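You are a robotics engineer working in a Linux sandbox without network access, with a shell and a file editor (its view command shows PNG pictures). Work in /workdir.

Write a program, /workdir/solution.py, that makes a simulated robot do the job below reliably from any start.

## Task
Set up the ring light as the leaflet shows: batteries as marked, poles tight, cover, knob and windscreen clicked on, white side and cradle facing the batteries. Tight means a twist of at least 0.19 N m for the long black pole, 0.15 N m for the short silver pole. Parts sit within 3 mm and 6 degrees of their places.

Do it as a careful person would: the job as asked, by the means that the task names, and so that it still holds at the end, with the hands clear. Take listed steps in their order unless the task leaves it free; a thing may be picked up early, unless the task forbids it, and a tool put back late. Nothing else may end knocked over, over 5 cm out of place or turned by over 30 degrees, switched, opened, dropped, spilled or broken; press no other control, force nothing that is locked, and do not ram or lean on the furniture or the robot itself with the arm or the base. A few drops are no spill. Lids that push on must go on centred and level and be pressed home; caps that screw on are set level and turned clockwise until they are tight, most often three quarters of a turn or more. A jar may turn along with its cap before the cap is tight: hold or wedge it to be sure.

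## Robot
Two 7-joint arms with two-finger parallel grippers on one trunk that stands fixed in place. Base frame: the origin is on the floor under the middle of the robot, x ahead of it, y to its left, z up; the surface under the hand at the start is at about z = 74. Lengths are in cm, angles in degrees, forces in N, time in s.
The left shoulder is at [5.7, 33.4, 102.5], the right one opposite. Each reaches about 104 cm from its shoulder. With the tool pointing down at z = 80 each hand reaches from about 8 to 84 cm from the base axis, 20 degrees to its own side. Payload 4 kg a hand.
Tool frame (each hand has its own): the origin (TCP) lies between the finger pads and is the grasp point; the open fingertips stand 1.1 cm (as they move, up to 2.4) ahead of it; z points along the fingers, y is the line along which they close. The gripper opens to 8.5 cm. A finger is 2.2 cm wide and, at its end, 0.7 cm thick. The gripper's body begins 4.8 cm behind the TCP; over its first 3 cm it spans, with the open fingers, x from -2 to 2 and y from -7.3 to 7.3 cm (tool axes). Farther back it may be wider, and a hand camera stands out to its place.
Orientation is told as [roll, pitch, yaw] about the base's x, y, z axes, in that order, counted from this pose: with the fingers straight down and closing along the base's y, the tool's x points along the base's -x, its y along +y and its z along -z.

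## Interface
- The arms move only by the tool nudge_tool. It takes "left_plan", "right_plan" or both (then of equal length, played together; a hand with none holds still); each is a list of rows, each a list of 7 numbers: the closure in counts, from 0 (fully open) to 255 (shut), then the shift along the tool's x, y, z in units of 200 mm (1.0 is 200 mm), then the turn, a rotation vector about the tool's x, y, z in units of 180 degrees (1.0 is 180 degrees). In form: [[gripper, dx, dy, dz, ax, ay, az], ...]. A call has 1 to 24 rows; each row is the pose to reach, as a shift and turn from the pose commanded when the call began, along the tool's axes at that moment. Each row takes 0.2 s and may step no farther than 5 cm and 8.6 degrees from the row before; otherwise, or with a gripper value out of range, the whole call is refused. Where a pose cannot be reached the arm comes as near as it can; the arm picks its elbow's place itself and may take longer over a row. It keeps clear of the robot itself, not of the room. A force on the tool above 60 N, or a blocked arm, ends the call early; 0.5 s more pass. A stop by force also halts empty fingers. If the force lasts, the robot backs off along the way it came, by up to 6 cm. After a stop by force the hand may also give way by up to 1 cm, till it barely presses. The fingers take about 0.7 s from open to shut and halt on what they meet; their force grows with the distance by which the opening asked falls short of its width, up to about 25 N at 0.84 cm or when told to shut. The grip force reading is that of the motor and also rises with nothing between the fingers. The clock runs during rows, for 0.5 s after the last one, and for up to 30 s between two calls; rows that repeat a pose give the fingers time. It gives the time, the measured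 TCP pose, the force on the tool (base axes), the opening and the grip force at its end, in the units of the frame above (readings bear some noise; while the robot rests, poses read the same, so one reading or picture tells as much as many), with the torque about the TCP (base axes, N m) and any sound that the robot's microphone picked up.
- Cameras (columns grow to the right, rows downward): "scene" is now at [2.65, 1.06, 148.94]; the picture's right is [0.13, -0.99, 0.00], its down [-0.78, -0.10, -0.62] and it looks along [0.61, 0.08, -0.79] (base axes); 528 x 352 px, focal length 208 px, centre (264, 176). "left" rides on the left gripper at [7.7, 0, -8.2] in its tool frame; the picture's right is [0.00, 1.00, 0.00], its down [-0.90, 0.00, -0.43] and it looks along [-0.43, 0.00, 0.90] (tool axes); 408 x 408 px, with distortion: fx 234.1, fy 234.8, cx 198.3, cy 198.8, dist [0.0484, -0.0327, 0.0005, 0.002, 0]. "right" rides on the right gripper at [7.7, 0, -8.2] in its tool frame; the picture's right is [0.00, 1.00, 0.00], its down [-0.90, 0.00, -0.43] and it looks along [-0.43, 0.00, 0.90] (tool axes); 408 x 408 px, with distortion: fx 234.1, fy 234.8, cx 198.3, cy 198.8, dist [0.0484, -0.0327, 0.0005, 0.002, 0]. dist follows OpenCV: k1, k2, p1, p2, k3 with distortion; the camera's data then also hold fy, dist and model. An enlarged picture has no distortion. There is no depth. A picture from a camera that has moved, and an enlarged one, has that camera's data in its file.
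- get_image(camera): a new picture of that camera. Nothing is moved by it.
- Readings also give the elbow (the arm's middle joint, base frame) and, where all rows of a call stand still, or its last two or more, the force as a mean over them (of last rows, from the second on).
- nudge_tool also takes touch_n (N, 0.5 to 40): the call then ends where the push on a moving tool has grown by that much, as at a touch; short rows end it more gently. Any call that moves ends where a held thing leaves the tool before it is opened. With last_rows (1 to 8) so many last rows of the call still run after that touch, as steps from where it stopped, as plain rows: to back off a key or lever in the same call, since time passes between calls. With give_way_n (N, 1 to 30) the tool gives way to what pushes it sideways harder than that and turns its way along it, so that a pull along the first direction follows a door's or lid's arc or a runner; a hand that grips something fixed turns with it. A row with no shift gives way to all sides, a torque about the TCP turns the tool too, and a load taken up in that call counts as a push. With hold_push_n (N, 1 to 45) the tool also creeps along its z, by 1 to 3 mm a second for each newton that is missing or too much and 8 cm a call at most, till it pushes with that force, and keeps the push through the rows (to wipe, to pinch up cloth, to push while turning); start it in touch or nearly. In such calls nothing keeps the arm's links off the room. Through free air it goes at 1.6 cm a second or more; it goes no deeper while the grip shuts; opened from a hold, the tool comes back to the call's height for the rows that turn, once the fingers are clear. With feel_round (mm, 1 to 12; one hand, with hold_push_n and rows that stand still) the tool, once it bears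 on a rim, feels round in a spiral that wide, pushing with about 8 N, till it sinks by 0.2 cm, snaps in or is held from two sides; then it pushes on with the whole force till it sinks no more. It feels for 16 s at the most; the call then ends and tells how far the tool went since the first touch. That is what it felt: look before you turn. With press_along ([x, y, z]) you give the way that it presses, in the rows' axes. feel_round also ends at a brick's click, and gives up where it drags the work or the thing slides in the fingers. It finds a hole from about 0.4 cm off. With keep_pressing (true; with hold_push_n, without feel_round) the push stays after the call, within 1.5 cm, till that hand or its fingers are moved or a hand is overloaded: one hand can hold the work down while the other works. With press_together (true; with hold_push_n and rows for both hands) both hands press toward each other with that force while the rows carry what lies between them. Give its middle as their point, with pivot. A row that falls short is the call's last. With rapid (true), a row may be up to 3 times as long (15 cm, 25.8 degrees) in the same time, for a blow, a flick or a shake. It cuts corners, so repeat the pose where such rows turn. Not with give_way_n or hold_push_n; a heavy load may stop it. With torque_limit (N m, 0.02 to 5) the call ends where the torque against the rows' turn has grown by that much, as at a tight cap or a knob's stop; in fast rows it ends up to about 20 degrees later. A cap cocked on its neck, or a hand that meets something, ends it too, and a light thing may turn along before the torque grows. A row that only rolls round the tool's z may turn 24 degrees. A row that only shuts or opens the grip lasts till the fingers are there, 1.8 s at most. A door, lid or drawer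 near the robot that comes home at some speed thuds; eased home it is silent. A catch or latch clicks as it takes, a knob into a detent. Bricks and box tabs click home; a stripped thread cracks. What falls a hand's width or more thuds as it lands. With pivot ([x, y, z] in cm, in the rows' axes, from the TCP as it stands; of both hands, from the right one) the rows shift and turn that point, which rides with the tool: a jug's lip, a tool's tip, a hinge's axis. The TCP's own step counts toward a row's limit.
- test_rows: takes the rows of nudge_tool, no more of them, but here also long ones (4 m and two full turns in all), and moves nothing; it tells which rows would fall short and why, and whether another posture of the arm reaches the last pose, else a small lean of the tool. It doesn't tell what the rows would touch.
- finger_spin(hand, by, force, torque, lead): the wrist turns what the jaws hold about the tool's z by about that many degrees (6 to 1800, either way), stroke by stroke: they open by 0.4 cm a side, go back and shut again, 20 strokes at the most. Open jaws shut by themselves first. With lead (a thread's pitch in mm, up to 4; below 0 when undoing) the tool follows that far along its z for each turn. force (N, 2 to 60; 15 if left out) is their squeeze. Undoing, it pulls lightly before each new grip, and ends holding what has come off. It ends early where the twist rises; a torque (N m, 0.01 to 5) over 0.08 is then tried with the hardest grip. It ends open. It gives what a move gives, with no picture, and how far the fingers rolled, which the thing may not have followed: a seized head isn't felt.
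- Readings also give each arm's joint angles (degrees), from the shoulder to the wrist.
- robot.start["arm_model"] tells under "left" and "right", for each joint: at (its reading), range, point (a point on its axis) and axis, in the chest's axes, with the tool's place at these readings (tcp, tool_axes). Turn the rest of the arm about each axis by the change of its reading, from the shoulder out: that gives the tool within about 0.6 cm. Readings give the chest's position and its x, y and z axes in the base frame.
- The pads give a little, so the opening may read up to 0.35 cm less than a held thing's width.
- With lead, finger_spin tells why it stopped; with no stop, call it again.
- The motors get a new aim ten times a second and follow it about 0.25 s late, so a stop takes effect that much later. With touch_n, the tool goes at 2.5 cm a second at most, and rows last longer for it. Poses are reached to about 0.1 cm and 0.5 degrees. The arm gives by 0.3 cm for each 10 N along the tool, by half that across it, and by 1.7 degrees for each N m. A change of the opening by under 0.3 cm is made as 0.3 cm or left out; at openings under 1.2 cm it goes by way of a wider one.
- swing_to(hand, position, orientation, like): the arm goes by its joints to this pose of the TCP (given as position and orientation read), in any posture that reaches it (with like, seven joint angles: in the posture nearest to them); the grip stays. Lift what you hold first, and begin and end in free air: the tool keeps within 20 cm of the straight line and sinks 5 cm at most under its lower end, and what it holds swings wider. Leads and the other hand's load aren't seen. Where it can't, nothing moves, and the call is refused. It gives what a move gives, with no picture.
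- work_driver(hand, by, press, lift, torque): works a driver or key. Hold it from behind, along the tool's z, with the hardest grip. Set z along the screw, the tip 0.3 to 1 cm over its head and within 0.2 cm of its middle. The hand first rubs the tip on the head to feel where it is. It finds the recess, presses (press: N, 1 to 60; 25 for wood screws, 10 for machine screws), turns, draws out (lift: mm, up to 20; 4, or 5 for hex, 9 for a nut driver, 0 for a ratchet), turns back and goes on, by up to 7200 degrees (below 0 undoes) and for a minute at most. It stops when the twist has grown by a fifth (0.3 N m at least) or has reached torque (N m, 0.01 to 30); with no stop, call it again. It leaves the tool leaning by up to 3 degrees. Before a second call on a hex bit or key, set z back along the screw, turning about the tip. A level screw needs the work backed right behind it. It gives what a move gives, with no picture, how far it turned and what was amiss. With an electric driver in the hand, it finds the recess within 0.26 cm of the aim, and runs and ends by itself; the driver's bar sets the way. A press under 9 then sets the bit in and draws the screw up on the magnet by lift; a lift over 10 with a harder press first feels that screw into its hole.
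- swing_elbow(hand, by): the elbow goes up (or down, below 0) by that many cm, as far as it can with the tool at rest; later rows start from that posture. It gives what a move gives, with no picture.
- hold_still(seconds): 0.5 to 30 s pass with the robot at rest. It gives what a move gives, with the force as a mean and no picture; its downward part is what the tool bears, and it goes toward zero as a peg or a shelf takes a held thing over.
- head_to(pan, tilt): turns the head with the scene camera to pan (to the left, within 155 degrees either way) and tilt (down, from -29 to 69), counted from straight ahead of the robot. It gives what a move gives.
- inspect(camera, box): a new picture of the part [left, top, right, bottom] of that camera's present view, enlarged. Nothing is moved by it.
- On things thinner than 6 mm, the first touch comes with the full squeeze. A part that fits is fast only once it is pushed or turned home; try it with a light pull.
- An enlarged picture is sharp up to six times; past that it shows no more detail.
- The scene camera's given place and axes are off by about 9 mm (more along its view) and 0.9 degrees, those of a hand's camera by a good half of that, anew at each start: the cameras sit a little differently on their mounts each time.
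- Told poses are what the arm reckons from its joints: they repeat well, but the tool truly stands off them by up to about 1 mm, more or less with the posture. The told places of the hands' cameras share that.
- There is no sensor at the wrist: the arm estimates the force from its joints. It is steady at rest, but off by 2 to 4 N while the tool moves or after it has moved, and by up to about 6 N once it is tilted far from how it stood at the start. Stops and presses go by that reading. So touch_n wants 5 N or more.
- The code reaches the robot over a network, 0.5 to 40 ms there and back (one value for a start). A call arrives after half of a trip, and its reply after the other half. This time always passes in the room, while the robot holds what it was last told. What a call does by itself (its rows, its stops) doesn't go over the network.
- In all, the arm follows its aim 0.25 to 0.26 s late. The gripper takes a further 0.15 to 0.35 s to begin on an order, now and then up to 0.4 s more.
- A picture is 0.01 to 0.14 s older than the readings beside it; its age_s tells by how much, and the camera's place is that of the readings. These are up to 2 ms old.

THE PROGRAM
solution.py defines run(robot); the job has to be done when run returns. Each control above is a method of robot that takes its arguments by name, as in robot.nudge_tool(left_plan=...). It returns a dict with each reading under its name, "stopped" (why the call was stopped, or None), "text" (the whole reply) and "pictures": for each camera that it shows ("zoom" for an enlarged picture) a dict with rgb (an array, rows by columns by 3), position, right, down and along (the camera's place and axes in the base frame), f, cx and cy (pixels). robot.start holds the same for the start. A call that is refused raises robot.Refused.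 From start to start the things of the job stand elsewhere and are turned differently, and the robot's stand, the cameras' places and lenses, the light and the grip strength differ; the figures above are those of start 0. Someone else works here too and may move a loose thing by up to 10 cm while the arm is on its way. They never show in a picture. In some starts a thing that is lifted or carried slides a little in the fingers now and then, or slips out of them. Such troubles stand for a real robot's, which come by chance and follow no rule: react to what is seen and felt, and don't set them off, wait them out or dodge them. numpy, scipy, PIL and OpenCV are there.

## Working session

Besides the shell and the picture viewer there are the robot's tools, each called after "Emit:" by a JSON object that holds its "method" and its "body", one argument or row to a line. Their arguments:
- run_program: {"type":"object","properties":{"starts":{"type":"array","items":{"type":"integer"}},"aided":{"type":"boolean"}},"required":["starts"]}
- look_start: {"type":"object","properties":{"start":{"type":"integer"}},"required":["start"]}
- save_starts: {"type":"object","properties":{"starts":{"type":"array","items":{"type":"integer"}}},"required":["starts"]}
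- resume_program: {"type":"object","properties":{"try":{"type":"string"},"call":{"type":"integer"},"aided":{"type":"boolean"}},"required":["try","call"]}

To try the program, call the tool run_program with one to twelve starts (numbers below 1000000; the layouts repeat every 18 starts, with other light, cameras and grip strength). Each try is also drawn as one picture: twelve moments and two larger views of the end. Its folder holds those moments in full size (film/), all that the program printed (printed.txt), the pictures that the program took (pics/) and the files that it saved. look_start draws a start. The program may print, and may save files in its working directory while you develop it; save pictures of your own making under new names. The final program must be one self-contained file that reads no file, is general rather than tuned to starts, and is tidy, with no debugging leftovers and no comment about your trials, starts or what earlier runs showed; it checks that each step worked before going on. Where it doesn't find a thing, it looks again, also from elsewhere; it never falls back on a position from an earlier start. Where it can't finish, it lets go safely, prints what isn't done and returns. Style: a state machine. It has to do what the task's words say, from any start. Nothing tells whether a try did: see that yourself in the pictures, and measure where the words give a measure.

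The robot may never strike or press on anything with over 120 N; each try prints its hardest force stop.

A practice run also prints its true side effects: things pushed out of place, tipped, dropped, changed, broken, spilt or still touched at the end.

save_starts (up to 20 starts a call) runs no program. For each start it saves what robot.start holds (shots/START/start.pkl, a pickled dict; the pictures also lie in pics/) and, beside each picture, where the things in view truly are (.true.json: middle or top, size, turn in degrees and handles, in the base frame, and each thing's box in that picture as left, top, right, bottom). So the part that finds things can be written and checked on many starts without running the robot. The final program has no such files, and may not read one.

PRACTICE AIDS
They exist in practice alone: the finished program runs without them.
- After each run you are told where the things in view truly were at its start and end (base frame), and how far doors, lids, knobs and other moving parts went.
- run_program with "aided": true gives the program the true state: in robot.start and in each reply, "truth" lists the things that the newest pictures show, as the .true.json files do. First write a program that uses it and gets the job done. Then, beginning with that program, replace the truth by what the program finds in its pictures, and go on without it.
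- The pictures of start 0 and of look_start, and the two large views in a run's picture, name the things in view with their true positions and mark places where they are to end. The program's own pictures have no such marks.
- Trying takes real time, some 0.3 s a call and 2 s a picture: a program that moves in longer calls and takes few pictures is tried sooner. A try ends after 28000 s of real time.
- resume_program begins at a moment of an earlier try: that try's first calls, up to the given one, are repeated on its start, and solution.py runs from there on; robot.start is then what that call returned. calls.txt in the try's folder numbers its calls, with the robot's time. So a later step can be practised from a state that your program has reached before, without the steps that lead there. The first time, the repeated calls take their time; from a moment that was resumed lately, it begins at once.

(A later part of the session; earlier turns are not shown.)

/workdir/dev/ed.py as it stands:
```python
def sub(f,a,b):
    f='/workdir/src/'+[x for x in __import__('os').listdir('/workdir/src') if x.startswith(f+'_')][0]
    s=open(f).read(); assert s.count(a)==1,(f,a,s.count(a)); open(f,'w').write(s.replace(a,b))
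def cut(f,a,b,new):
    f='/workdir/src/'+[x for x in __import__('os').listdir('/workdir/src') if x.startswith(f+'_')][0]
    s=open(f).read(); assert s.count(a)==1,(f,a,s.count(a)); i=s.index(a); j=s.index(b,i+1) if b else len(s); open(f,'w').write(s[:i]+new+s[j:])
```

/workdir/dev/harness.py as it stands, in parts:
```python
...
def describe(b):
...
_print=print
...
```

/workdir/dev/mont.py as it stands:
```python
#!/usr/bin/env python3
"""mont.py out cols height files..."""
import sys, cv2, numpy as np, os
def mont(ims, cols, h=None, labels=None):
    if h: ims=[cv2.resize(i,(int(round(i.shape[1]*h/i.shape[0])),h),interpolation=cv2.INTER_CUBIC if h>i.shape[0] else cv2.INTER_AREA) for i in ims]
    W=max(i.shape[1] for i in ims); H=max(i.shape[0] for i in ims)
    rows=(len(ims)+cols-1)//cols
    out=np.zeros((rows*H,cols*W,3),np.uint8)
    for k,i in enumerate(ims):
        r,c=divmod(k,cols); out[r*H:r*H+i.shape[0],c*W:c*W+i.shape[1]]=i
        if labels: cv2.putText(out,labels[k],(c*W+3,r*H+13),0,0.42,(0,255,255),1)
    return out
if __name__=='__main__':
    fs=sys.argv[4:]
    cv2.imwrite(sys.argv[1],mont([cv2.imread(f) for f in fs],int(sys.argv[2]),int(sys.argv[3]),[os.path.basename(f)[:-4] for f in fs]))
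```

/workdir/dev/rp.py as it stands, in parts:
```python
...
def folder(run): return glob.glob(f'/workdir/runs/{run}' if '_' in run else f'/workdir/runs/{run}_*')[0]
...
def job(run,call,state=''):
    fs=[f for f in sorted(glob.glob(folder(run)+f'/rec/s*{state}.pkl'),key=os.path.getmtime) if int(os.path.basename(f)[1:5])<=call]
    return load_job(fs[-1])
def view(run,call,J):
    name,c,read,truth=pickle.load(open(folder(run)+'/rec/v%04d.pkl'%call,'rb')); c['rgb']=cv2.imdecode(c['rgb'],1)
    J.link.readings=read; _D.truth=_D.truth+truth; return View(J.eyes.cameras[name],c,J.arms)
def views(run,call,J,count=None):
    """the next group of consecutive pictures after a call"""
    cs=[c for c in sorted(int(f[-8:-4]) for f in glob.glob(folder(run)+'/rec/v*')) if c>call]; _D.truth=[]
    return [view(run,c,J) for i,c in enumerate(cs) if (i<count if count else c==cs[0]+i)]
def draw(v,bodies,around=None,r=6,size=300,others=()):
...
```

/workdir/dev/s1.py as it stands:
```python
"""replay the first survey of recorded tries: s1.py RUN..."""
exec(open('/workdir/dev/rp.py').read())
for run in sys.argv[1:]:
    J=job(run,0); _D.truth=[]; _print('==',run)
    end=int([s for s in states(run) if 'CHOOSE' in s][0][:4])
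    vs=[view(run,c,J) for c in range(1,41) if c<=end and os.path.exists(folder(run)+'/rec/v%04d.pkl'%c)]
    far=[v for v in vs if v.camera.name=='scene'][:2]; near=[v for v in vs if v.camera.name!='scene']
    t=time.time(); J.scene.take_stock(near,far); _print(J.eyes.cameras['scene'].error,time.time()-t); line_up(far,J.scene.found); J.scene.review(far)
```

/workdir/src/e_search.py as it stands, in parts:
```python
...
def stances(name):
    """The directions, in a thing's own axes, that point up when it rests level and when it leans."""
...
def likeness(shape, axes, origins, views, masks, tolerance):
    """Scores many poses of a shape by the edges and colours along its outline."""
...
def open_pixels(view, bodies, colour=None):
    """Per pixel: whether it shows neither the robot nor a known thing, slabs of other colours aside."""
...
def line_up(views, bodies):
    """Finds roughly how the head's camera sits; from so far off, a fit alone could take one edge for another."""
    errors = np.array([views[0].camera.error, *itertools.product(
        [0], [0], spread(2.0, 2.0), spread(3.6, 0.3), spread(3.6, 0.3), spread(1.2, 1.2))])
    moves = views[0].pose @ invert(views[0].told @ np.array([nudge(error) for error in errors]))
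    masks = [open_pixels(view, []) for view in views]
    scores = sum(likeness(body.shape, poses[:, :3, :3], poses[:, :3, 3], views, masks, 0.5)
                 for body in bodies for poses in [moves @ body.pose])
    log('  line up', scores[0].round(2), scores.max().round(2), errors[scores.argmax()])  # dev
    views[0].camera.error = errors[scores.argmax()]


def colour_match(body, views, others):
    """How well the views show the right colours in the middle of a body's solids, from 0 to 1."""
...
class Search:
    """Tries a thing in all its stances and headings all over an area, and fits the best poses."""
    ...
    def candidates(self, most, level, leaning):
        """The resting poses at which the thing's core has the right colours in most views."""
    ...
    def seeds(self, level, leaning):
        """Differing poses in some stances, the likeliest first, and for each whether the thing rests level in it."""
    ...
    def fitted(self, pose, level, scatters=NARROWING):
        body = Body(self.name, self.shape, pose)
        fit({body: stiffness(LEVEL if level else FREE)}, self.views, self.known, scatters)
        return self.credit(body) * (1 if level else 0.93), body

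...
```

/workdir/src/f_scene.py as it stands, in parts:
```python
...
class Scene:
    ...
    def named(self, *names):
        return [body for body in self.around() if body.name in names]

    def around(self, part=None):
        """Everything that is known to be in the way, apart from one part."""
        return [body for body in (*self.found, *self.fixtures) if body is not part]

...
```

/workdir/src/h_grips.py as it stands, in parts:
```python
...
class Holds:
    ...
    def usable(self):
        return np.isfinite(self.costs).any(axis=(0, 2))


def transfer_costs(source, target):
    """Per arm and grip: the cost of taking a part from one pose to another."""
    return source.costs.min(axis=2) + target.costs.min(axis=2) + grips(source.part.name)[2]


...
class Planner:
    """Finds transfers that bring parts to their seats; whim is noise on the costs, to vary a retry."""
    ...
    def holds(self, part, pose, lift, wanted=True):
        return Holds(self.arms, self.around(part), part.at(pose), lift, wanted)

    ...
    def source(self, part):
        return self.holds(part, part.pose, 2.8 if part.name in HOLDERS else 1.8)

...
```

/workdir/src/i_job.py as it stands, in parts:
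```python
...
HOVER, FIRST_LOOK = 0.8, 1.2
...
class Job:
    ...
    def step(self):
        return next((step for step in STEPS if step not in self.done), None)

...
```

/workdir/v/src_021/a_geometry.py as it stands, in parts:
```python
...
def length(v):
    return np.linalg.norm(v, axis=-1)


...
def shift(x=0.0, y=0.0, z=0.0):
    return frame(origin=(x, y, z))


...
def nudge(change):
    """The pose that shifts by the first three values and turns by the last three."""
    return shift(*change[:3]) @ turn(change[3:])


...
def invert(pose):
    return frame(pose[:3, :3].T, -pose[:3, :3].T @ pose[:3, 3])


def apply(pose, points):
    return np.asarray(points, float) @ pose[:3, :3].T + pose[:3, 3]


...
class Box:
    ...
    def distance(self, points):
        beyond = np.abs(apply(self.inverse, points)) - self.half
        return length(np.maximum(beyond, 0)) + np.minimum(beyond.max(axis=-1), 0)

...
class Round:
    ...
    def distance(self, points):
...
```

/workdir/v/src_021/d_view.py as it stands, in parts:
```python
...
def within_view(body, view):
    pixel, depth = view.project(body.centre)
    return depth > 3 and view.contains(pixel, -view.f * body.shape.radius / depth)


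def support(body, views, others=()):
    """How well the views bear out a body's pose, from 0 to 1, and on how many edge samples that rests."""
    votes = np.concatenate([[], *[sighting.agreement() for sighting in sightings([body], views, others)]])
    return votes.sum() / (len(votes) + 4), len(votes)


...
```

```bash
cd /workdir && cat > /tmp/e.py <<'E'
exec(open('/workdir/dev/ed.py').read())
cut('e','    errors = np.array([views[0].camera.error','    masks = [open_pixels(view, [])','''    sweep = np.linspace(-3.6, 3.6, 25)
    errors = np.array([views[0].camera.error, *itertools.product([0], [0], (-1, 1), sweep, sweep, (-1, 0, 1))])
    moves = views[0].pose @ np.array([invert(views[0].told @ nudge(error)) for error in errors])
''')
E
python /tmp/e.py
(python dev/s1.py 024_start13 > /tmp/o1 2>&1 & python dev/s1.py 024_start15 > /tmp/o2 2>&1; wait); cat /tmp/o1 /tmp/o2 | grep -v 'adopt battery\|adopt board'| cut -c1-150
```

```text
== 024_start13
  adopt foot [0.52 0.38 0.33 0.32 0.31] [68.58 -2.92 77.82] yaw -88.1 tilt 0.1 | err [0.08 0.08 0.02] yaw -90 tilt 0
  line up 0.6 1.1 [ 0.   0.  -1.   1.8  0.3 -1. ]
  adopt ring [0.5  0.35 0.23 0.22 0.22] [ 74.03 -29.25  84.43] yaw -84.0 tilt 0.4 | err [0.03 0.05 0.03] yaw -83 tilt 0
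  adopt cradle [0.49 0.46 0.46 0.38 0.36] [ 62.8 -35.1  79.6] yaw -83.6 tilt 0.0 | err [-0.  0.  0.] yaw -83 tilt 0
  adopt crossbar [0.54 0.54 0.5  0.5  0.5 ] [74.86 21.16 76.32] yaw -82.8 tilt 0.0 | err [0.06 0.06 0.02] yaw -83 tilt 0
  adopt cover [0.56 0.56 0.53 0.53 0.31] [59.73 13.42 76.75] yaw 70.3 tilt 0.0 | err [0.03 0.12 0.05] yaw 70 tilt 0
  adopt windscreen [0.45 0.45 0.45 0.45 0.44] [ 53.67 -16.93  76.32] yaw 7.7 tilt 24.0 | err [-0.03  0.07 -0.08] yaw -91 tilt 22
  adopt knob [0.55 0.54 0.49 0.45 0.44] [62.78 34.12 74.89] yaw 1.8 tilt 0.0 | err [ 0.08  0.02 -0.01] yaw 108 tilt 0
  adopt black pole [0.81 0.76 0.76 0.68 0.66] [ 57.03 -45.47  75.24] yaw -107.8 tilt 90.0 | err [-0.07  0.03  0.04] yaw -18 tilt 90
  adopt microphone [0.63 0.58 0.4  0.39 0.39] [ 69.54 -18.81  79.35] yaw -19.9 tilt 0.0 | err [ 0.04 -0.01  0.05] yaw -26 tilt 0
  adopt silver pole [0.72 0.67 0.6  0.55 0.5 ] [ 72.36 -13.94  78.62] yaw 9.4 tilt 0.0 | err [0.06 0.06 0.02] yaw -118 tilt 0
  polarity [ 8.9  10.2  10.58]
[ 0.31 -0.6   0.52  1.46  0.06 -0.99] 90.4633891582489
  line up 5.81 5.81 [ 0.31 -0.6   0.52  1.46  0.06 -0.99]
== 024_start15
  adopt foot [0.52 0.37 0.33 0.32 0.31] [58.74  7.1  77.74] yaw -92.0 tilt 0.1 | err [ 0.24  0.1  -0.06] yaw -90 tilt 0
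  line up 0.57 1.24 [ 0.   0.  -1.   1.2  0.9  0. ]
  adopt ring [0.61 0.57 0.38 0.36 0.34] [ 65.38 -18.6   84.43] yaw -83.3 tilt 0.1 | err [-0.02 -0.1   0.03] yaw -83 tilt 0
  adopt cradle [0.44 0.41 0.41 0.41 0.34] [ 54.22 -24.46  79.58] yaw -83.2 tilt 0.0 | err [ 0.02 -0.06 -0.02] yaw -83 tilt 0
  adopt crossbar [0.67 0.67 0.63 0.63 0.52] [62.95 40.63 76.29] yaw -93.5 tilt 0.0 | err [ 0.05  0.03 -0.01] yaw 86 tilt 0
  adopt cover [0.51 0.51 0.48 0.48 0.26] [52.86 23.01 76.73] yaw -8.8 tilt 0.0 | err [0.06 0.01 0.03] yaw -9 tilt 0
  adopt windscreen [0.52 0.45 0.34 0.33 0.32] [ 44.55 -19.6   75.68] yaw -162.8 tilt 90.0 | err [ 0.05  0.   -0.02] yaw 107 tilt 90
  adopt knob [0.53 0.53 0.52 0.5  0.48] [44.05 18.96 75.3 ] yaw -61.8 tilt 33.4 | err [-0.05  0.06 -0.1 ] yaw -93 tilt 32
  adopt black pole [0.66 0.62 0.61 0.53 0.52] [ 60.54 -34.58  75.25] yaw -73.4 tilt 90.0 | err [-0.06 -0.08 -0.05] yaw 16 tilt 90
  adopt microphone [0.63 0.58 0.4  0.39 0.38] [53.63 -7.34 79.32] yaw 5.3 tilt 0.0 | err [-0.07 -0.04  0.02] yaw 10 tilt 0
  adopt silver pole [0.53 0.5  0.49 0.49 0.47] [71.2  51.1  75.24] yaw -112.6 tilt 90.0 | err [12.6  75.4  -3.36] yaw -10 tilt 0
  polarity [ 8.87 11.12  8.87]
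[ 0.64 -0.07 -0.76  1.2   0.53 -0.39] 74.36353802680969
  line up 5.87 5.87 [ 0.64 -0.07 -0.76  1.2   0.53 -0.39]
```

```bash
cd /workdir && sed -n 446,566p runs/024_start7/log.txt | grep -v '      #\|review\|polar' | cut -c1-200; sed -n 525,545p runs/024_start7/log.txt | grep '   #' | cut -c1-150; sed -n 396,440p runs/024_start11/log.txt | grep -v '      #\|review\|polar' | cut -c1-200; cat src/g_motion.py
```

```text
  adopt microphone [0.7  0.69 0.65 0.65 0.48] [ 68.74 -23.78  75.26] yaw 4.6 tilt 96.8 | err [ 0.14  0.02 -0.14] yaw 102 tilt 97
  moved 0.40 9.3
    has_grip gap -0.21 [1.76]
CHOOSE microphone call 403 t=686 real 799
!! choose, microphone: no grip was found
RECOVER microphone call 403 t=686 real 809
SURVEY microphone call 407 t=709 real 819
  adopt microphone [0.57 0.54 0.5  0.5  0.5 ] [ 68.73 -23.77  75.28] yaw 4.5 tilt 96.8 | err [ 0.13  0.03 -0.12] yaw 102 tilt 97
CHOOSE microphone call 441 t=742 real 855
!! choose, microphone: no grip was found
RECOVER microphone call 443 t=742 real 871
SURVEY microphone call 443 t=742 real 871
  adopt microphone [0.58 0.54 0.5  0.5  0.5 ] [ 68.7  -23.77  75.29] yaw 4.4 tilt 96.8 | err [ 0.1   0.03 -0.11] yaw 102 tilt 97
CHOOSE microphone call 477 t=795 real 919
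  plan microphone right final=False cost 9.9 w 2.1 tilt 38>33 grip [ 1.98 -0.53  3.34] pick [ 68.14 -24.89  77.12] put [62.56 23.09 78.08]
APPROACH microphone call 479 t=795 real 937
  adopt microphone [0.53 0.52 0.49 0.49 0.48] [ 68.77 -23.75  75.29] yaw 4.4 tilt 96.8 | err [ 0.17  0.05 -0.11] yaw 102 tilt 97
  moved 0.10 1.4
    has_grip gap 0.09 [0.55]
GRIP microphone call 486 t=825 real 949
CARRY microphone call 491 t=834 real 955
ALIGN microphone call 494 t=841 real 961
    slips 0.62 best 0.62
    held 0.67 [62.33 24.22 79.12] yaw 123.6 tilt 90.5 | err [-0.07  0.22  0.02] yaw 37 tilt 90 in hand [ 0.2   0.01 -0.  ] [ 0.3 -0.5  0.4] views [-0.01  0.   -0.01 -0.01 -0.03 -0.01] [ 0.   -0.   -0.
    has_grip gap 0.01 [0.55]
  align 1.25 0.6 [ 0.2  -0.14 -1.22]
LOWER microphone call 498 t=843 real 964
  height 0.09
RELEASE microphone call 499 t=845 real 966
CHOOSE microphone call 501 t=849 real 969
  plan microphone left final=True cost 3.6 w 2.1 tilt 45>45 grip [ 1.34 -0.    4.94] pick [62.12 24.72 77.45] put [ 62.7  -18.47  83.89]
APPROACH microphone call 503 t=849 real 971
  adopt microphone [0.62 0.57 0.57 0.57 0.57] [62.91 24.13 76.13] yaw 124.8 tilt 90.0 | err [-0.09 -0.07 -0.07] yaw -146 tilt 90
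  moved 0.85 22.3
    has_grip gap -0.49 [0.31]
CHOOSE microphone call 512 t=861 real 982
  plan microphone left final=True cost 3.9 w 2.1 tilt 31>60 grip [ 1.83 -0.49  5.72] pick [62.24 25.51 78.01] put [ 62.21 -17.98  84.66]
APPROACH microphone call 512 t=861 real 983
  adopt microphone [0.7  0.68 0.65 0.65 0.64] [63.06 24.38 75.97] yaw 123.7 tilt 90.0 | err [ 0.06  0.18 -0.23] yaw -146 tilt 90
  moved 0.38 1.5
    has_grip gap 0.08 [0.17]
GRIP microphone call 518 t=871 real 991
CARRY microphone call 524 t=880 real 996
!! carry, microphone: stopped in row 8 (left hand): the held thing left the tool; the commanded pose is now the measured one
RECOVER microphone call 526 t=882 real 998
SURVEY microphone call 530 t=893 real 1004
  LOST microphone
  adopt microphone [0.4  0.38 0.36 0.34 0.33] [73.56 37.27 75.04] yaw -129.4 tilt 90.0 | err [ 23.16 -25.13  73.94] yaw -164 tilt 90
      #514 nudge l15 t=867  [60.91 27.32 89.49] F [2.4 2.2 1.3] w 6.08 0.1   
      #515 nudge l14 t=871  [61.61 27.31 81.14] F [2.8 1.5 1.9] w 6.08 0.0   
      #519 nudge l1 t=873  [61.48 27.26 81.12] F [2.1 1.9 0.1] w 8.07 0.1   
      #521 nudge l1 t=874  [61.78 27.5  80.9 ] F [2.  1.  1.1] w 8.07 0.1   
      #522 nudge l12 t=877 {'touch_n': 7.0} [62.55 25.81 77.81] F [2.2 1.5 0.9] w 8.07 0.0   
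      #523 nudge l1 t=878  [62.54 25.84 77.9 ] F [2.2 1.7 4. ] w 2.03 32.2   
      #524 nudge l4 t=880  [62.54 25.84 79.69] F [ 0.9  0.9 -0.3] w 2.03 31.9   
      #526 nudge l16 t=882  [ 62.4   23.4  102.63] F [1.5 0.  1. ] w 0.0 25.6 thud  stopped in row 8 (left hand): the held thing left the tool; the co
  seated? 0.83 n150 0.09 0.5 [-0.06  0.01 -0.07] [0.5 0.2 0.1] [64.62  8.3  91.06] yaw 0.9 tilt 0.6 | err [ 0.02 -0.   -0.04] yaw -133 tilt 0
SCREW silver pole call 352 t=499 real 600
    assembly [64.74  2.77 77.81] yaw 0.9 tilt 0.2 | err [ 0.04 -0.03  0.01] yaw 1 tilt 0 [0.58 0.   0.   0.   0.74 0.7  0.79 0.75 0.63] [ 73   0   0   0 113  30 170 100 186] [ 0.02 -0.01]
    assembly [64.75  2.78 77.81] yaw 0.9 tilt 0.2 | err [ 0.05 -0.02  0.01] yaw 1 tilt 0 [0.64 0.   0.   0.   0.76 0.67 0.8  0.71 0.68] [ 73   0   0   0 128  30 166  96 185] [-0.09 -0.15]
  seated? 0.77 n186 0.07 0.1 [-0.02 -0.   -0.07] [-0.1  0.1  0.4] [64.69  8.29 90.69] yaw 1.2 tilt 0.3 | err [ 0.09 -0.01 -0.01] yaw -141 tilt 0
CHOOSE cradle call 370 t=621 real 706
  plan cradle right final=True cost 0.2 w 0.6 tilt 0>0 grip [0.   0.45 8.35] pick [ 65.33 -29.9   83.45] put [54.19  8.6  87.39]
APPROACH cradle call 372 t=621 real 707
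  adopt cradle [0.76 0.71 0.7  0.67 0.67] [ 64.51 -29.83  79.64] yaw -93.6 tilt 0.1 | err [-0.09 -0.03  0.04] yaw -93 tilt 0
  moved 0.07 0.4
GRIP cradle call 380 t=629 real 714
CARRY cradle call 383 t=637 real 718
ALIGN cradle call 386 t=642 real 723
    assembly [64.74  2.79 77.81] yaw 0.9 tilt 0.2 | err [ 0.04 -0.01  0.01] yaw 1 tilt 0 [0.59 0.   0.   0.   0.52 0.7  0.61 0.6  0.42] [124   0   0   0 183  42 146  38  30] [-0.14  0.03]
    slips 0.67 best 0.67
    held 0.69 [54.01  7.84 87.66] yaw 0.4 tilt 0.3 | err [0.01 0.04 0.06] yaw 1 tilt 0 in hand [-0.04  0.08 -0.06] [-0.1  0.   0.3] views [ 0.05 -0.04  0.04 -0.02 -0.01  0.09] [ 0.1   0.08 -0.05  0.08
  align 1.32 0.5 [ 0.16 -0.04 -1.31]
    assembly [64.73  2.8  77.81] yaw 1.0 tilt 0.2 | err [ 0.03 -0.    0.01] yaw 1 tilt 0 [0.58 0.   0.   0.   0.52 0.69 0.64 0.69 0.51] [125   0   0   0 181  42 136  36  28] [-0.32 -0.14]
    slips 0.68 best 0.68
    held 0.68 [54.18  7.81 86.3 ] yaw 0.9 tilt 0.3 | err [-0.02  0.01  0.  ] yaw 1 tilt 0 in hand [-0.02 -0.02  0.03] [0.  0.1 0. ] views [ 0.05 -0.03  0.03 -0.02 -0.03  0.01] [ 0.05  0.07 -0.02  0.07
  align 0.05 0.2 [-0.03  0.03  0.04]
LOWER cradle call 394 t=646 real 732
  height -0.04
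RELEASE cradle call 395 t=649 real 735


# ----------------------------------------------------------------------------- moving without collisions

LEAST_GAP = 0.04
BULK_MARGIN = 0.4
# Heights above the table at which a hand gets about, and how unwelcome each is when empty and when loaded.
CRUISE = ((6, 30, 0), (9.5, 25, 3), (13, 0, 7), (18, 5, 12), (23, 10, 17), (29, 16, 23), (37, 24, 31))
SPINE_RADII = np.array([6.0, 10.4, 9.0] + [6.0] * 7)


@functools.lru_cache(maxsize=256)
def padded_hand(opening):
    """The hand's balls, with a margin on all but the fingers."""
    balls = hand_balls(opening).copy()
    balls[balls[:, 3] > 0.9, 3] += BULK_MARGIN
    return balls


def clearance(bodies, poses, balls, most=1.0, floor=TABLE_HEIGHT):
    """Per pose: the least gap between the balls that ride with it and the bodies or the floor."""
    if len(poses) > 600:
        return np.concatenate([clearance(bodies, half, balls, most, floor) for half in np.array_split(poses, 2)])
    points = (balls[:, :3] @ poses[:, :3, :3].transpose(0, 2, 1) + poses[:, None, :3, 3]).reshape(-1, 3)
    radii = np.tile(balls[:, 3], len(poses))
    gaps = np.minimum(points[:, 2] - radii - floor, most)
    low, high = (np.ascontiguousarray(points.T + side * (radii + most)) for side in (-1, 1))
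    for body in bodies:
        corners = apply(body.pose, np.where(CORNERS < 0, body.shape.low, body.shape.high))[:, :, None]
        near = np.flatnonzero(np.all((high > corners.min(axis=0)) & (low < corners.max(axis=0)), axis=0))
        local = apply(invert(body.pose), points[near])
        for solid in body.shape.solids if len(near) else ():
            close = local[:, 2] - radii[near] < solid.pose[2, 3] + np.abs(solid.pose[2, :3]) @ solid.half + most
            index = near[close]
            gaps[index] = np.minimum(gaps[index], solid.distance(local[close]) - radii[index])
    return gaps.reshape(len(poses), len(balls)).min(axis=1)


def path_over(arm, start, goal, vias):
    """Closely spaced poses from start over some points to goal; the hand turns between the first and last."""
    ends = arm.drawn_in(np.array([frame(start[:3, :3], vias[0]), frame(goal[:3, :3], vias[-1])]))
    points = np.array([start[:3, 3], *vias, goal[:3, 3]])
    legs = length(np.diff(points, axis=0)) + 1e-3
    shares = np.array([0, 0, *np.cumsum(legs[1:-1]) / legs[1:-1].sum(), 1])
    first, last = arm.postures(ends)
    wrist_turn = np.abs(last - first).sum()
    effort = np.cumsum([0, *np.maximum(legs / 0.9, np.diff(shares) * wrist_turn / 2.5)])
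    samples = np.linspace(0, effort[-1], int(effort[-1]) + 2)
    poses = np.tile(np.eye(4), (len(samples), 1, 1))
    poses[:, :3, 3] = np.column_stack([np.interp(samples, effort, column) for column in points.T])
    poses[:, :3, :3] = tool_axes(first + np.outer(np.interp(samples, effort, shares), last - first))
    return arm.eased(poses)


def detours(start, goal, hang, loaded):
    """Lists of points to pass between two poses, the handiest first; hang is how far the load reaches down."""
    a, b = start[:3, 3], goal[:3, 3]
    levels = [(bother[loaded], TABLE_HEIGHT + height + hang) for height, *bother in CRUISE]
    if length((b - a)[:2]) < 7 and apart(start, goal)[1] < 50:
        levels.append((-1, max(a[2], b[2])))
    ways = [(bother + bow * (1 + 2 * loaded), height, bow) for bother, height in levels for bow in (0, 10, 20)]
    for _, height, bow in sorted(ways):
        first, last = (np.maximum(point, (-np.inf, -np.inf, height)) for point in (a, b))
        yield [first, (first + last) / 2 - bow * EX, last]
    dice = np.random.default_rng(0)
    for _ in range(50):
        yield [np.append(point[:2] + dice.normal(0, 6, 2), dice.choice(levels)[1]) for point in (a, b)]


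def spine(arm, poses):
    """Per pose: points along the hand and the forearm."""
    bearing, _, fore = np.radians(arm.postures(poses)[:, :3]).T
    wrist = arm.shoulder + arm.wrist_offsets(poses)
    along = np.column_stack([np.sin(fore) * np.cos(bearing), np.sin(fore) * np.sin(bearing), np.cos(fore)])
    return np.vstack([np.linspace(poses[:, :3, 3], wrist, 5), np.linspace(wrist, wrist - arm.fore * along, 5)])


def arm_gaps(arm, poses, other, other_pose):
    """Per pose: the gap between an arm and the other arm, which stands at a pose of its own."""
    distances = length(spine(arm, poses)[:, :, None] - spine(other, other_pose[None])[:, 0])
    return (distances - SPINE_RADII - SPINE_RADII[:, None, None]).min(axis=(0, 2))


def routes(arm, start, goal, bodies, opening, load=None, other=None):
    """Yields free routes as poses one row apart, roomy ones first; rows are short where it is narrow."""
    balls = np.vstack([padded_hand(round(opening, 1)), *([placed_balls(load)] if load else [])])
    hang = max((balls[:, 3] - balls[:, :3] @ pose[2, :3]).max() for pose in (start, goal))
    narrow = []
    for vias in detours(start, goal, hang, bool(load)):
        poses = path_over(arm, start, goal, vias)
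        if np.isfinite(arm.strain(poses)[3:-1]).all():
            gaps = clearance(bodies, poses, balls, 3.0)
            if other:
                gaps = np.minimum(gaps, arm_gaps(arm, poses, other, other.pose))
            easing = 0.1 * np.arange(len(poses)) - 0.3
            if np.all(gaps > np.minimum(1.8, np.minimum(gaps[0] + easing, gaps[-1] + easing[::-1]))):
                yield paced(poses, gaps)
            elif gaps.min() > min(0.35, gaps[0] - 0.05, gaps[-1] - 0.05):
                narrow.append((gaps.min() - np.maximum(1.8 - gaps, 0).sum() / 20, paced(poses, gaps)))
    yield from (route for _, route in ranked(narrow))


def paced(poses, gaps):
    kept = [0]
    for index in range(1, len(poses) - 1):
        step = invert(poses[kept[-1]]) @ poses[index + 1]
        allowed = np.clip(1.5 * gaps[max(kept[-1] - 2, 0):index + 5].min(), 1, ROW_SHIFT)
        if length(step[:3, 3]) > allowed or np.trace(step) < 2 + 2 * np.cos(np.radians(ROW_TURN)):
            kept.append(index)
    return poses[[*kept[1:], -1]]


def way_out(arm, pose, width, part, bodies):
    """The roomiest opening and poses by which the hand gets clear of a part that it holds; None if there is none."""
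    along = apply(invert(pose), placed_balls(part)[:, :3])
    depth = fingertip(width) + 1.8 - along[np.abs(along[:, 0]) < 2.2, 2].min(initial=fingertip(width))
    back, options = -pose[:3, 2], []
    for bother, way in enumerate((back, unit(back + EZ), EZ, back + pose[:3, 0] / 2, back - pose[:3, 0] / 2)):
        poses = arm.drawn_in(np.array([pose, *line(pose, shift(*depth * way) @ pose, 0.7, ROW_TURN)]))
        if np.isfinite(arm.strain(poses[1:])).all():
            for gap in (1.1, 0.8, 0.55, 0.4, 0.3, 2.0, 3.0) if width else (0,):
                opening = round(min(width + 2 * gap, WIDE_OPEN), 1)
                gaps = clearance([*bodies, part] if width else bodies, poses, padded_hand(opening))
                if gaps.min() > -0.1 and gaps[1:].min() > 0:
                    options.append((min(gaps[1:].min(), 0.9) - 0.04 * gap - 0.1 * bother, (opening, poses)))
        if options and ranked(options)[0][0] > 0.25:
            break
    return ranked(options)[0][1] if options else None
```

```bash
cd /workdir && cat > /tmp/a.py <<'E'
exec(open('/workdir/dev/rp.py').read())
ims=[]
for run,call in (('024_start7',441),('024_start11',438)):
    J=job(run,call,'CHOOSE'); sc=J.scene; mic=sc.named('microphone')[0]
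    vs=views(run,call-34,J,12)
    ims+=[draw(v,[mic],mic.centre,16,380,sc.found) for v in (vs[5],vs[6],vs[7],vs[-1])]
    P=Planner(list(J.arms.values()),sc.around()); src=P.source(mic)
    _print(run,describe(mic),'usable',src.usable.sum(),src.costs.min(axis=(1,2)))
    seat=P.holds(mic,sc.seat(J.step),J.step.depth+HOVER); _print(' seat',seat.usable.sum(),seat.costs.min(axis=(1,2)),'direct',transfer_costs(src,seat).min(axis=1))
    for b in sc.around(mic):
        if b.distance(mic.centre)<22:
            s=Planner(P.arms,sc.around(b)).source(mic); _print('  without',b.name,b.centre,s.usable.sum(),s.costs.min(axis=(1,2))) if s.usable.sum()>src.usable.sum() else 0
    s=Planner(P.arms,[]).source(mic); _print('  alone',s.usable.sum(),s.costs.min(axis=(1,2)))
cv2.imwrite('/workdir/v/a.png',mont(ims,4))
E
python /tmp/a.py; grep 'plan ' runs/024_start11/log.txt runs/024_start7/log.txt | cut -d: -f2 | cut -c1-170; cat dev/p1.sh dev/p1.py
```

```text
024_start7 [ 68.73 -23.77  75.28] yaw 4.5 tilt 96.8 | err [ 0.13  0.03 -0.12] yaw 102 tilt 97 usable 26 [ inf 0.12]
 seat 1461 [0.41 0.  ] direct [inf inf]
  without ring [ 48.78 -27.83  84.4 ] 32 [ inf 0.12]
  without crossbar [64.06 -7.97 79.74] 73 [0.86 0.12]
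  without silver pole [64.07 -7.99 90.69] 27 [ inf 0.12]
  without behind [97.48  0.   80.  ] 80 [inf 0.1]
  alone 182 [0.86 0.1 ]
024_start11 [73.73 -5.54 75.03] yaw 85.4 tilt 90.0 | err [-0.07 -0.04  0.03] yaw -4 tilt 90 usable 1 [ inf 1.08]
 seat 1260 [0.22 0.43] direct [inf inf]
  without foot [64.74  2.79 77.81] 30 [0.39 0.25]
  without ring [ 65.14 -17.37  84.45] 2 [ inf 1.08]
  alone 150 [0.39 0.25]
  plan battery left final=True cost 0.8 w 1.4 tilt 0>0 grip [ 1.92 -0.01  2.5 ] pick [71.72 29.82 77.71] put [62.21  2.75 78.26]
  plan battery left final=True cost 2.6 w 1.4 tilt 0>0 grip [ 1.92 -0.01  2.5 ] pick [73.6  43.27 76.62] put [62.3  -0.24 78.28]
  plan battery left final=True cost 2.8 w 1.4 tilt 1>0 grip [1.92 0.02 2.  ] pick [66.07 26.71 77.71] put [61.84 -3.25 78.28]
  plan cover left final=True cost 0.8 w 1.2 tilt 0>0 grip [0.   0.   4.57] pick [66.18 20.06 79.7 ] put [62.32 -0.26 80.2 ]
  plan knob left final=True cost 1.2 w 2.4 tilt 12>15 grip [-0.24 -0.42  3.02] pick [70.29 41.46 77.29] put [68.87 -1.47 78.92]
  plan knob left final=True cost 0.8 w 2.4 tilt 21>15 grip [-0.17 -0.34  2.61] pick [70.34 41.82 76.97] put [68.97 -1.51 78.51]
  plan crossbar left final=True cost 0.8 w 2.8 tilt 0>0 grip [0.   0.   2.59] pick [77.5  23.55 77.67] put [64.7   8.27 81.19]
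  plan black pole right final=True cost 1.9 w 2.5 tilt 30>30 grip [-0.57  0.45  6.76] pick [ 71.31 -28.17  81.89] put [63.98  8.17 86.97]
  plan ring right final=False cost 4.8 w 2.1 tilt 15>15 grip [ 6.29 -0.   13.83] pick [ 76.2  -32.26  88.95] put [ 58.88 -17.01  89.  ]
  plan silver pole right final=True cost 0.5 w 2.5 tilt 15>15 grip [-0.18 -0.    3.18] pick [ 81.87 -23.43  77.19] put [64.51  8.19 90.44]
  plan cradle right final=True cost 0.2 w 0.6 tilt 0>0 grip [0.   0.45 8.35] pick [ 65.33 -29.9   83.45] put [54.19  8.6  87.39]
  plan battery left final=True cost 1.0 w 1.4 tilt 1>1 grip [ 1.92 -0.02  2.5 ] pick [60.42 23.91 77.7 ] put [58.56 -5.49 78.17]
  plan battery left final=True cost 1.2 w 1.4 tilt 1>1 grip [1.92 0.02 2.5 ] pick [57.57 19.99 77.69] put [55.53 -5.48 78.16]
  plan battery left final=True cost 4.8 w 5.0 tilt 1>1 grip [2.35 0.78 2.5 ] pick [54.41 27.7  78.14] put [51.76 -5.48 78.59]
  plan cover right final=True cost 0.8 w 1.2 tilt 0>0 grip [0.   0.   4.57] pick [56.25  6.15 79.66] put [55.53 -5.5  80.09]
  plan knob left final=True cost 1.0 w 2.4 tilt 37>0 grip [-0.    0.    2.66] pick [60.31 31.83 76.64] put [ 54.   -12.49  78.47]
  plan knob left final=True cost 0.9 w 2.4 tilt 32>0 grip [-0.    0.    2.66] pick [60.27 31.71 76.76] put [ 54.   -12.49  78.47]
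  plan crossbar left final=True cost 0.7 w 2.8 tilt 0>0 grip [0.   0.   2.59] pick [64.94 16.21 77.63] put [64.08 -7.97 81.11]
  plan black pole right final=True cost 2.1 w 2.5 tilt 30>30 grip [-0.08 -0.34  6.11] pick [ 56.41 -31.96  81.2 ] put [64.3  -8.31 86.23]
  plan silver pole right final=True cost 0.3 w 2.5 tilt 0>0 grip [0.   0.   5.36] pick [ 55.8  -42.72  80.44] put [64.   -7.93 92.52]
  plan cradle right final=True cost 0.3 w 0.6 tilt 0>0 grip [0.   0.45 8.35] pick [ 51.4  -40.11  83.41] put [64.58  2.53 87.28]
  plan ring right final=False cost 11.9 w 2.1 tilt 0>0 grip [ 0.   -0.   17.93] pick [ 61.7  -34.16  93.01] put [ 48.8  -27.84  93.03]
  plan microphone right final=False cost 9.2 w 2.1 tilt 23>21 grip [ 1.9  -0.51  5.19] pick [ 69.94 -24.38  77.03] put [50.28  7.26 78.06]
  plan microphone right final=False cost 9.9 w 2.1 tilt 38>33 grip [ 1.98 -0.53  3.34] pick [ 68.14 -24.89  77.12] put [62.56 23.09 78.08]
  plan microphone left final=True cost 3.6 w 2.1 tilt 45>45 grip [ 1.34 -0.    4.94] pick [62.12 24.72 77.45] put [ 62.7  -18.47  83.89]
  plan microphone left final=True cost 3.9 w 2.1 tilt 31>60 grip [ 1.83 -0.49  5.72] pick [62.24 25.51 78.01] put [ 62.21 -17.98  84.66]
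cd /workdir; python dev/p1.py 0 1 2 3 4 5 6 7 8 > v/a.txt 2>&1 & python dev/p1.py 9 10 11 12 13 14 15 16 17 > v/b.txt 2>&1; wait; cat v/a.txt v/b.txt
exec(open('/workdir/dev/ds.py').read())
ST=[('battery',shift(*b,2.33)@turn(90*EY)@shift(z=-2.5),2) for b in BAYS]+[('cover',shift(-2.5,-3,1.6),2.3),('knob',shift(*KNOB_SHAFT,1.9),2),('crossbar',shift(*POST,4.6),3.8),('black pole',shift(*POST,6.2),2.2),('silver pole',shift(*POST,13.25),2.2),('cradle',shift(-10.5,5.5,5),2.8),('microphone',shift(10.5,5.5,5),2.8),('windscreen',shift(10.5,5.5,11.2),3),('ring',shift(*POST,18.3),2.8)]
for s in map(int,sys.argv[1:]):
    d=pickle.load(open(glob.glob(f'/workdir/runs/01[678]_start{s+18}/shots.pkl')[0],'rb'))
    class R: start=d['start']
    link=Link(R); arms=[Arm(link,k) for k in SIDES]
    B=[Body(n,SHAPES[n],p) for n,p in pickle.load(open(f'v/layout{s}.pkl','rb'))]; foot=B[0]
    back=max(placed_balls(b)[:,0].max()+(8 if b.name=='board' else 3) for b in B)
    B.append(Body('behind',Shape(Box((40,160),(0,12),'any')),shift(back+20,0,74)))
    if s in(13,16,17): foot.pose=shift(-4.5 if s<17 else -2.7)@foot.pose
    done=[]; out=[]
    for name,seat,hover in ST:
        part=[b for b in B if b.name==name and b not in done][0]; done.append(part); t=time.time(); txt=''
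        for i in range(4):
            P=Planner(arms,B); T=P.next_transfer(part,hover,[b for b in B if b.name in PINCHES and b is not foot and b not in done],[Body(n,SHAPES[n],foot.pose@p) for n,p,_ in ST[len(done)-1:]])
            if not T: txt+=' FAIL'; break
            txt+=' ('+T.part.name+')' if T.part is not part else ''; txt+=' %s%.0f>%.0f/%.1f'%(T.arm.side[0].upper(),angle_between((T.part.pose@T.grip)[:3,2],-EZ),angle_between((T.target@invert(T.held))[:3,2],-EZ),T.cost)
            T.part.pose=T.target
            if T.final: break
        part.pose=foot.pose@seat; out.append(name[:3]+txt+(' %.0fs'%(time.time()-t) if time.time()-t>4 else ''))
    print(s,'|'.join(o for o in out if o.count('/')!=1 or float(o.split('/')[1][:3])>2.4),flush=True)
```

View /workdir/v/a.png

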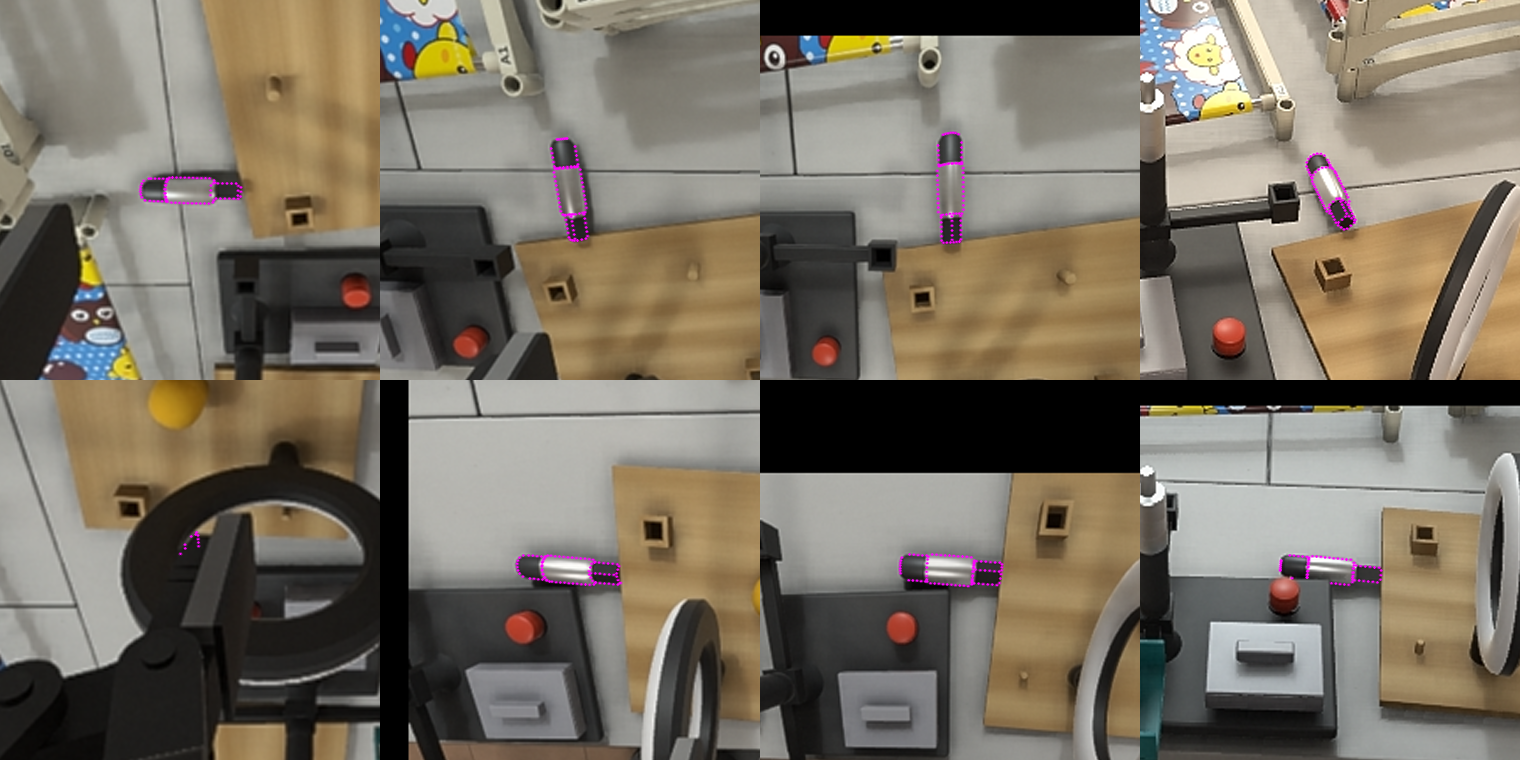

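```bash
cd /workdir && cat > /tmp/a.py <<'E'
exec(open('/workdir/dev/rp.py').read())
run='024_start15'
J=job(run,40,'CHOOSE'); sc=J.scene; J.eyes.cameras['scene'].error=np.array([ 0.64,-0.07,-0.76,1.2,0.53,-0.39])
vs=[view(run,c,J) for c in range(1,41) if os.path.exists(folder(run)+'/rec/v%04d.pkl'%c)]
p=sc.named('silver pole')[0]; known=[b for b in sc.around(p) if b.name!='behind']
for kn in (known,[b for b in known if b.name not in('holders','racks')]):
    S=Search('silver pole',vs,kn)
    c,b=S.fitted(shift(58.6,-24.3,75.1),True); _print(c,describe(b),support(b,vs,kn),colour_match(b,vs,kn))
    _print([ (round(support(b,[v],kn)[0],2),support(b,[v],kn)[1]) for v in vs])
    _print('like',likeness(b.shape,b.pose[None,:3,:3],b.pose[None,:3,3],vs,S.masks,.36))
    ax,o,st=S.candidates(12000,*stances('silver pole')); ce=o+ax@b.shape.centre; d=length(ce-b.centre); _print(len(ce),np.sort(d)[:4],np.flatnonzero(d<1)[:5])
    for pose,l in itertools.islice(S.seeds(*stances('silver pole')),10): _print(apply(pose,b.shape.centre),l,likeness(b.shape,pose[None,:3,:3],pose[None,:3,3],vs,S.masks,.36),end='; ')
cv2.imwrite('/workdir/v/a.png',mont([draw(v,[b],b.centre,8,220,sc.found) for v in vs if within_view(b,v)],5))
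E
python /tmp/a.py; grep -n "silver pole'" src/b_shapes.py
```

```text
0.6755189263397442 [ 58.53 -24.34  78.59] yaw 2.7 tilt 0.0 | err [-0.07 -0.04 -0.01] yaw -10 tilt 0 (np.float64(0.6755189263397442), 275) 0.9155108552230032
[(np.float64(0.0), 0), (np.float64(0.58), 45), (np.float64(0.63), 24), (np.float64(0.0), 0), (np.float64(0.0), 0), (np.float64(0.0), 0), (np.float64(0.67), 52), (np.float64(0.65), 27), (np.float64(0.55), 25), (np.float64(0.0), 0), (np.float64(0.6), 61), (np.float64(0.0), 0), (np.float64(0.0), 0), (np.float64(0.67), 41)]
like [0.52]
12000 [3.95 4.31 4.7  4.7 ] []
[73.6  36.   75.25] True [0.51]; [73.   52.8  75.25] True [0.52]; [76.6  36.   75.25] True [0.51]; [71.2  51.   75.25] True [0.47]; [77.2  -6.6  75.25] True [0.48]; [77.2   3.6  75.25] True [0.48]; [77.2 -6.  77.5] True [0.5]; [73.6 36.  77.5] True [0.47]; [74.8  33.6  75.25] True [0.44]; [75.4  54.   75.25] True [0.5]; 0.6755189263397442 [ 58.53 -24.34  78.59] yaw 2.7 tilt 0.0 | err [-0.07 -0.04 -0.01] yaw -10 tilt 0 (np.float64(0.6755189263397442), 275) 0.9155108552230032
[(np.float64(0.0), 0), (np.float64(0.58), 45), (np.float64(0.63), 24), (np.float64(0.0), 0), (np.float64(0.0), 0), (np.float64(0.0), 0), (np.float64(0.67), 52), (np.float64(0.65), 27), (np.float64(0.55), 25), (np.float64(0.0), 0), (np.float64(0.6), 61), (np.float64(0.0), 0), (np.float64(0.0), 0), (np.float64(0.67), 41)]
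like [0.52]
12000 [3.95 4.31 4.7  4.7 ] []
[73.6  36.   75.25] True [0.51]; [73.   52.8  75.25] True [0.52]; [76.6  36.   75.25] True [0.51]; [71.2  51.   75.25] True [0.47]; [77.2  -6.6  75.25] True [0.48]; [77.2   3.6  75.25] True [0.48]; [77.2 -6.  77.5] True [0.5]; [73.6 36.  77.5] True [0.47]; [74.8  33.6  75.25] True [0.44]; [75.4  54.   75.25] True [0.5]; 68:    'silver pole': Shape(
124:    Step('silver pole', shift(*POST, 13.25), 1.4, 'black pole', proud=0.37, twist=0.15),
128:    Step('ring', shift(*POST, 18.3), 2.0, 'silver pole'),
```

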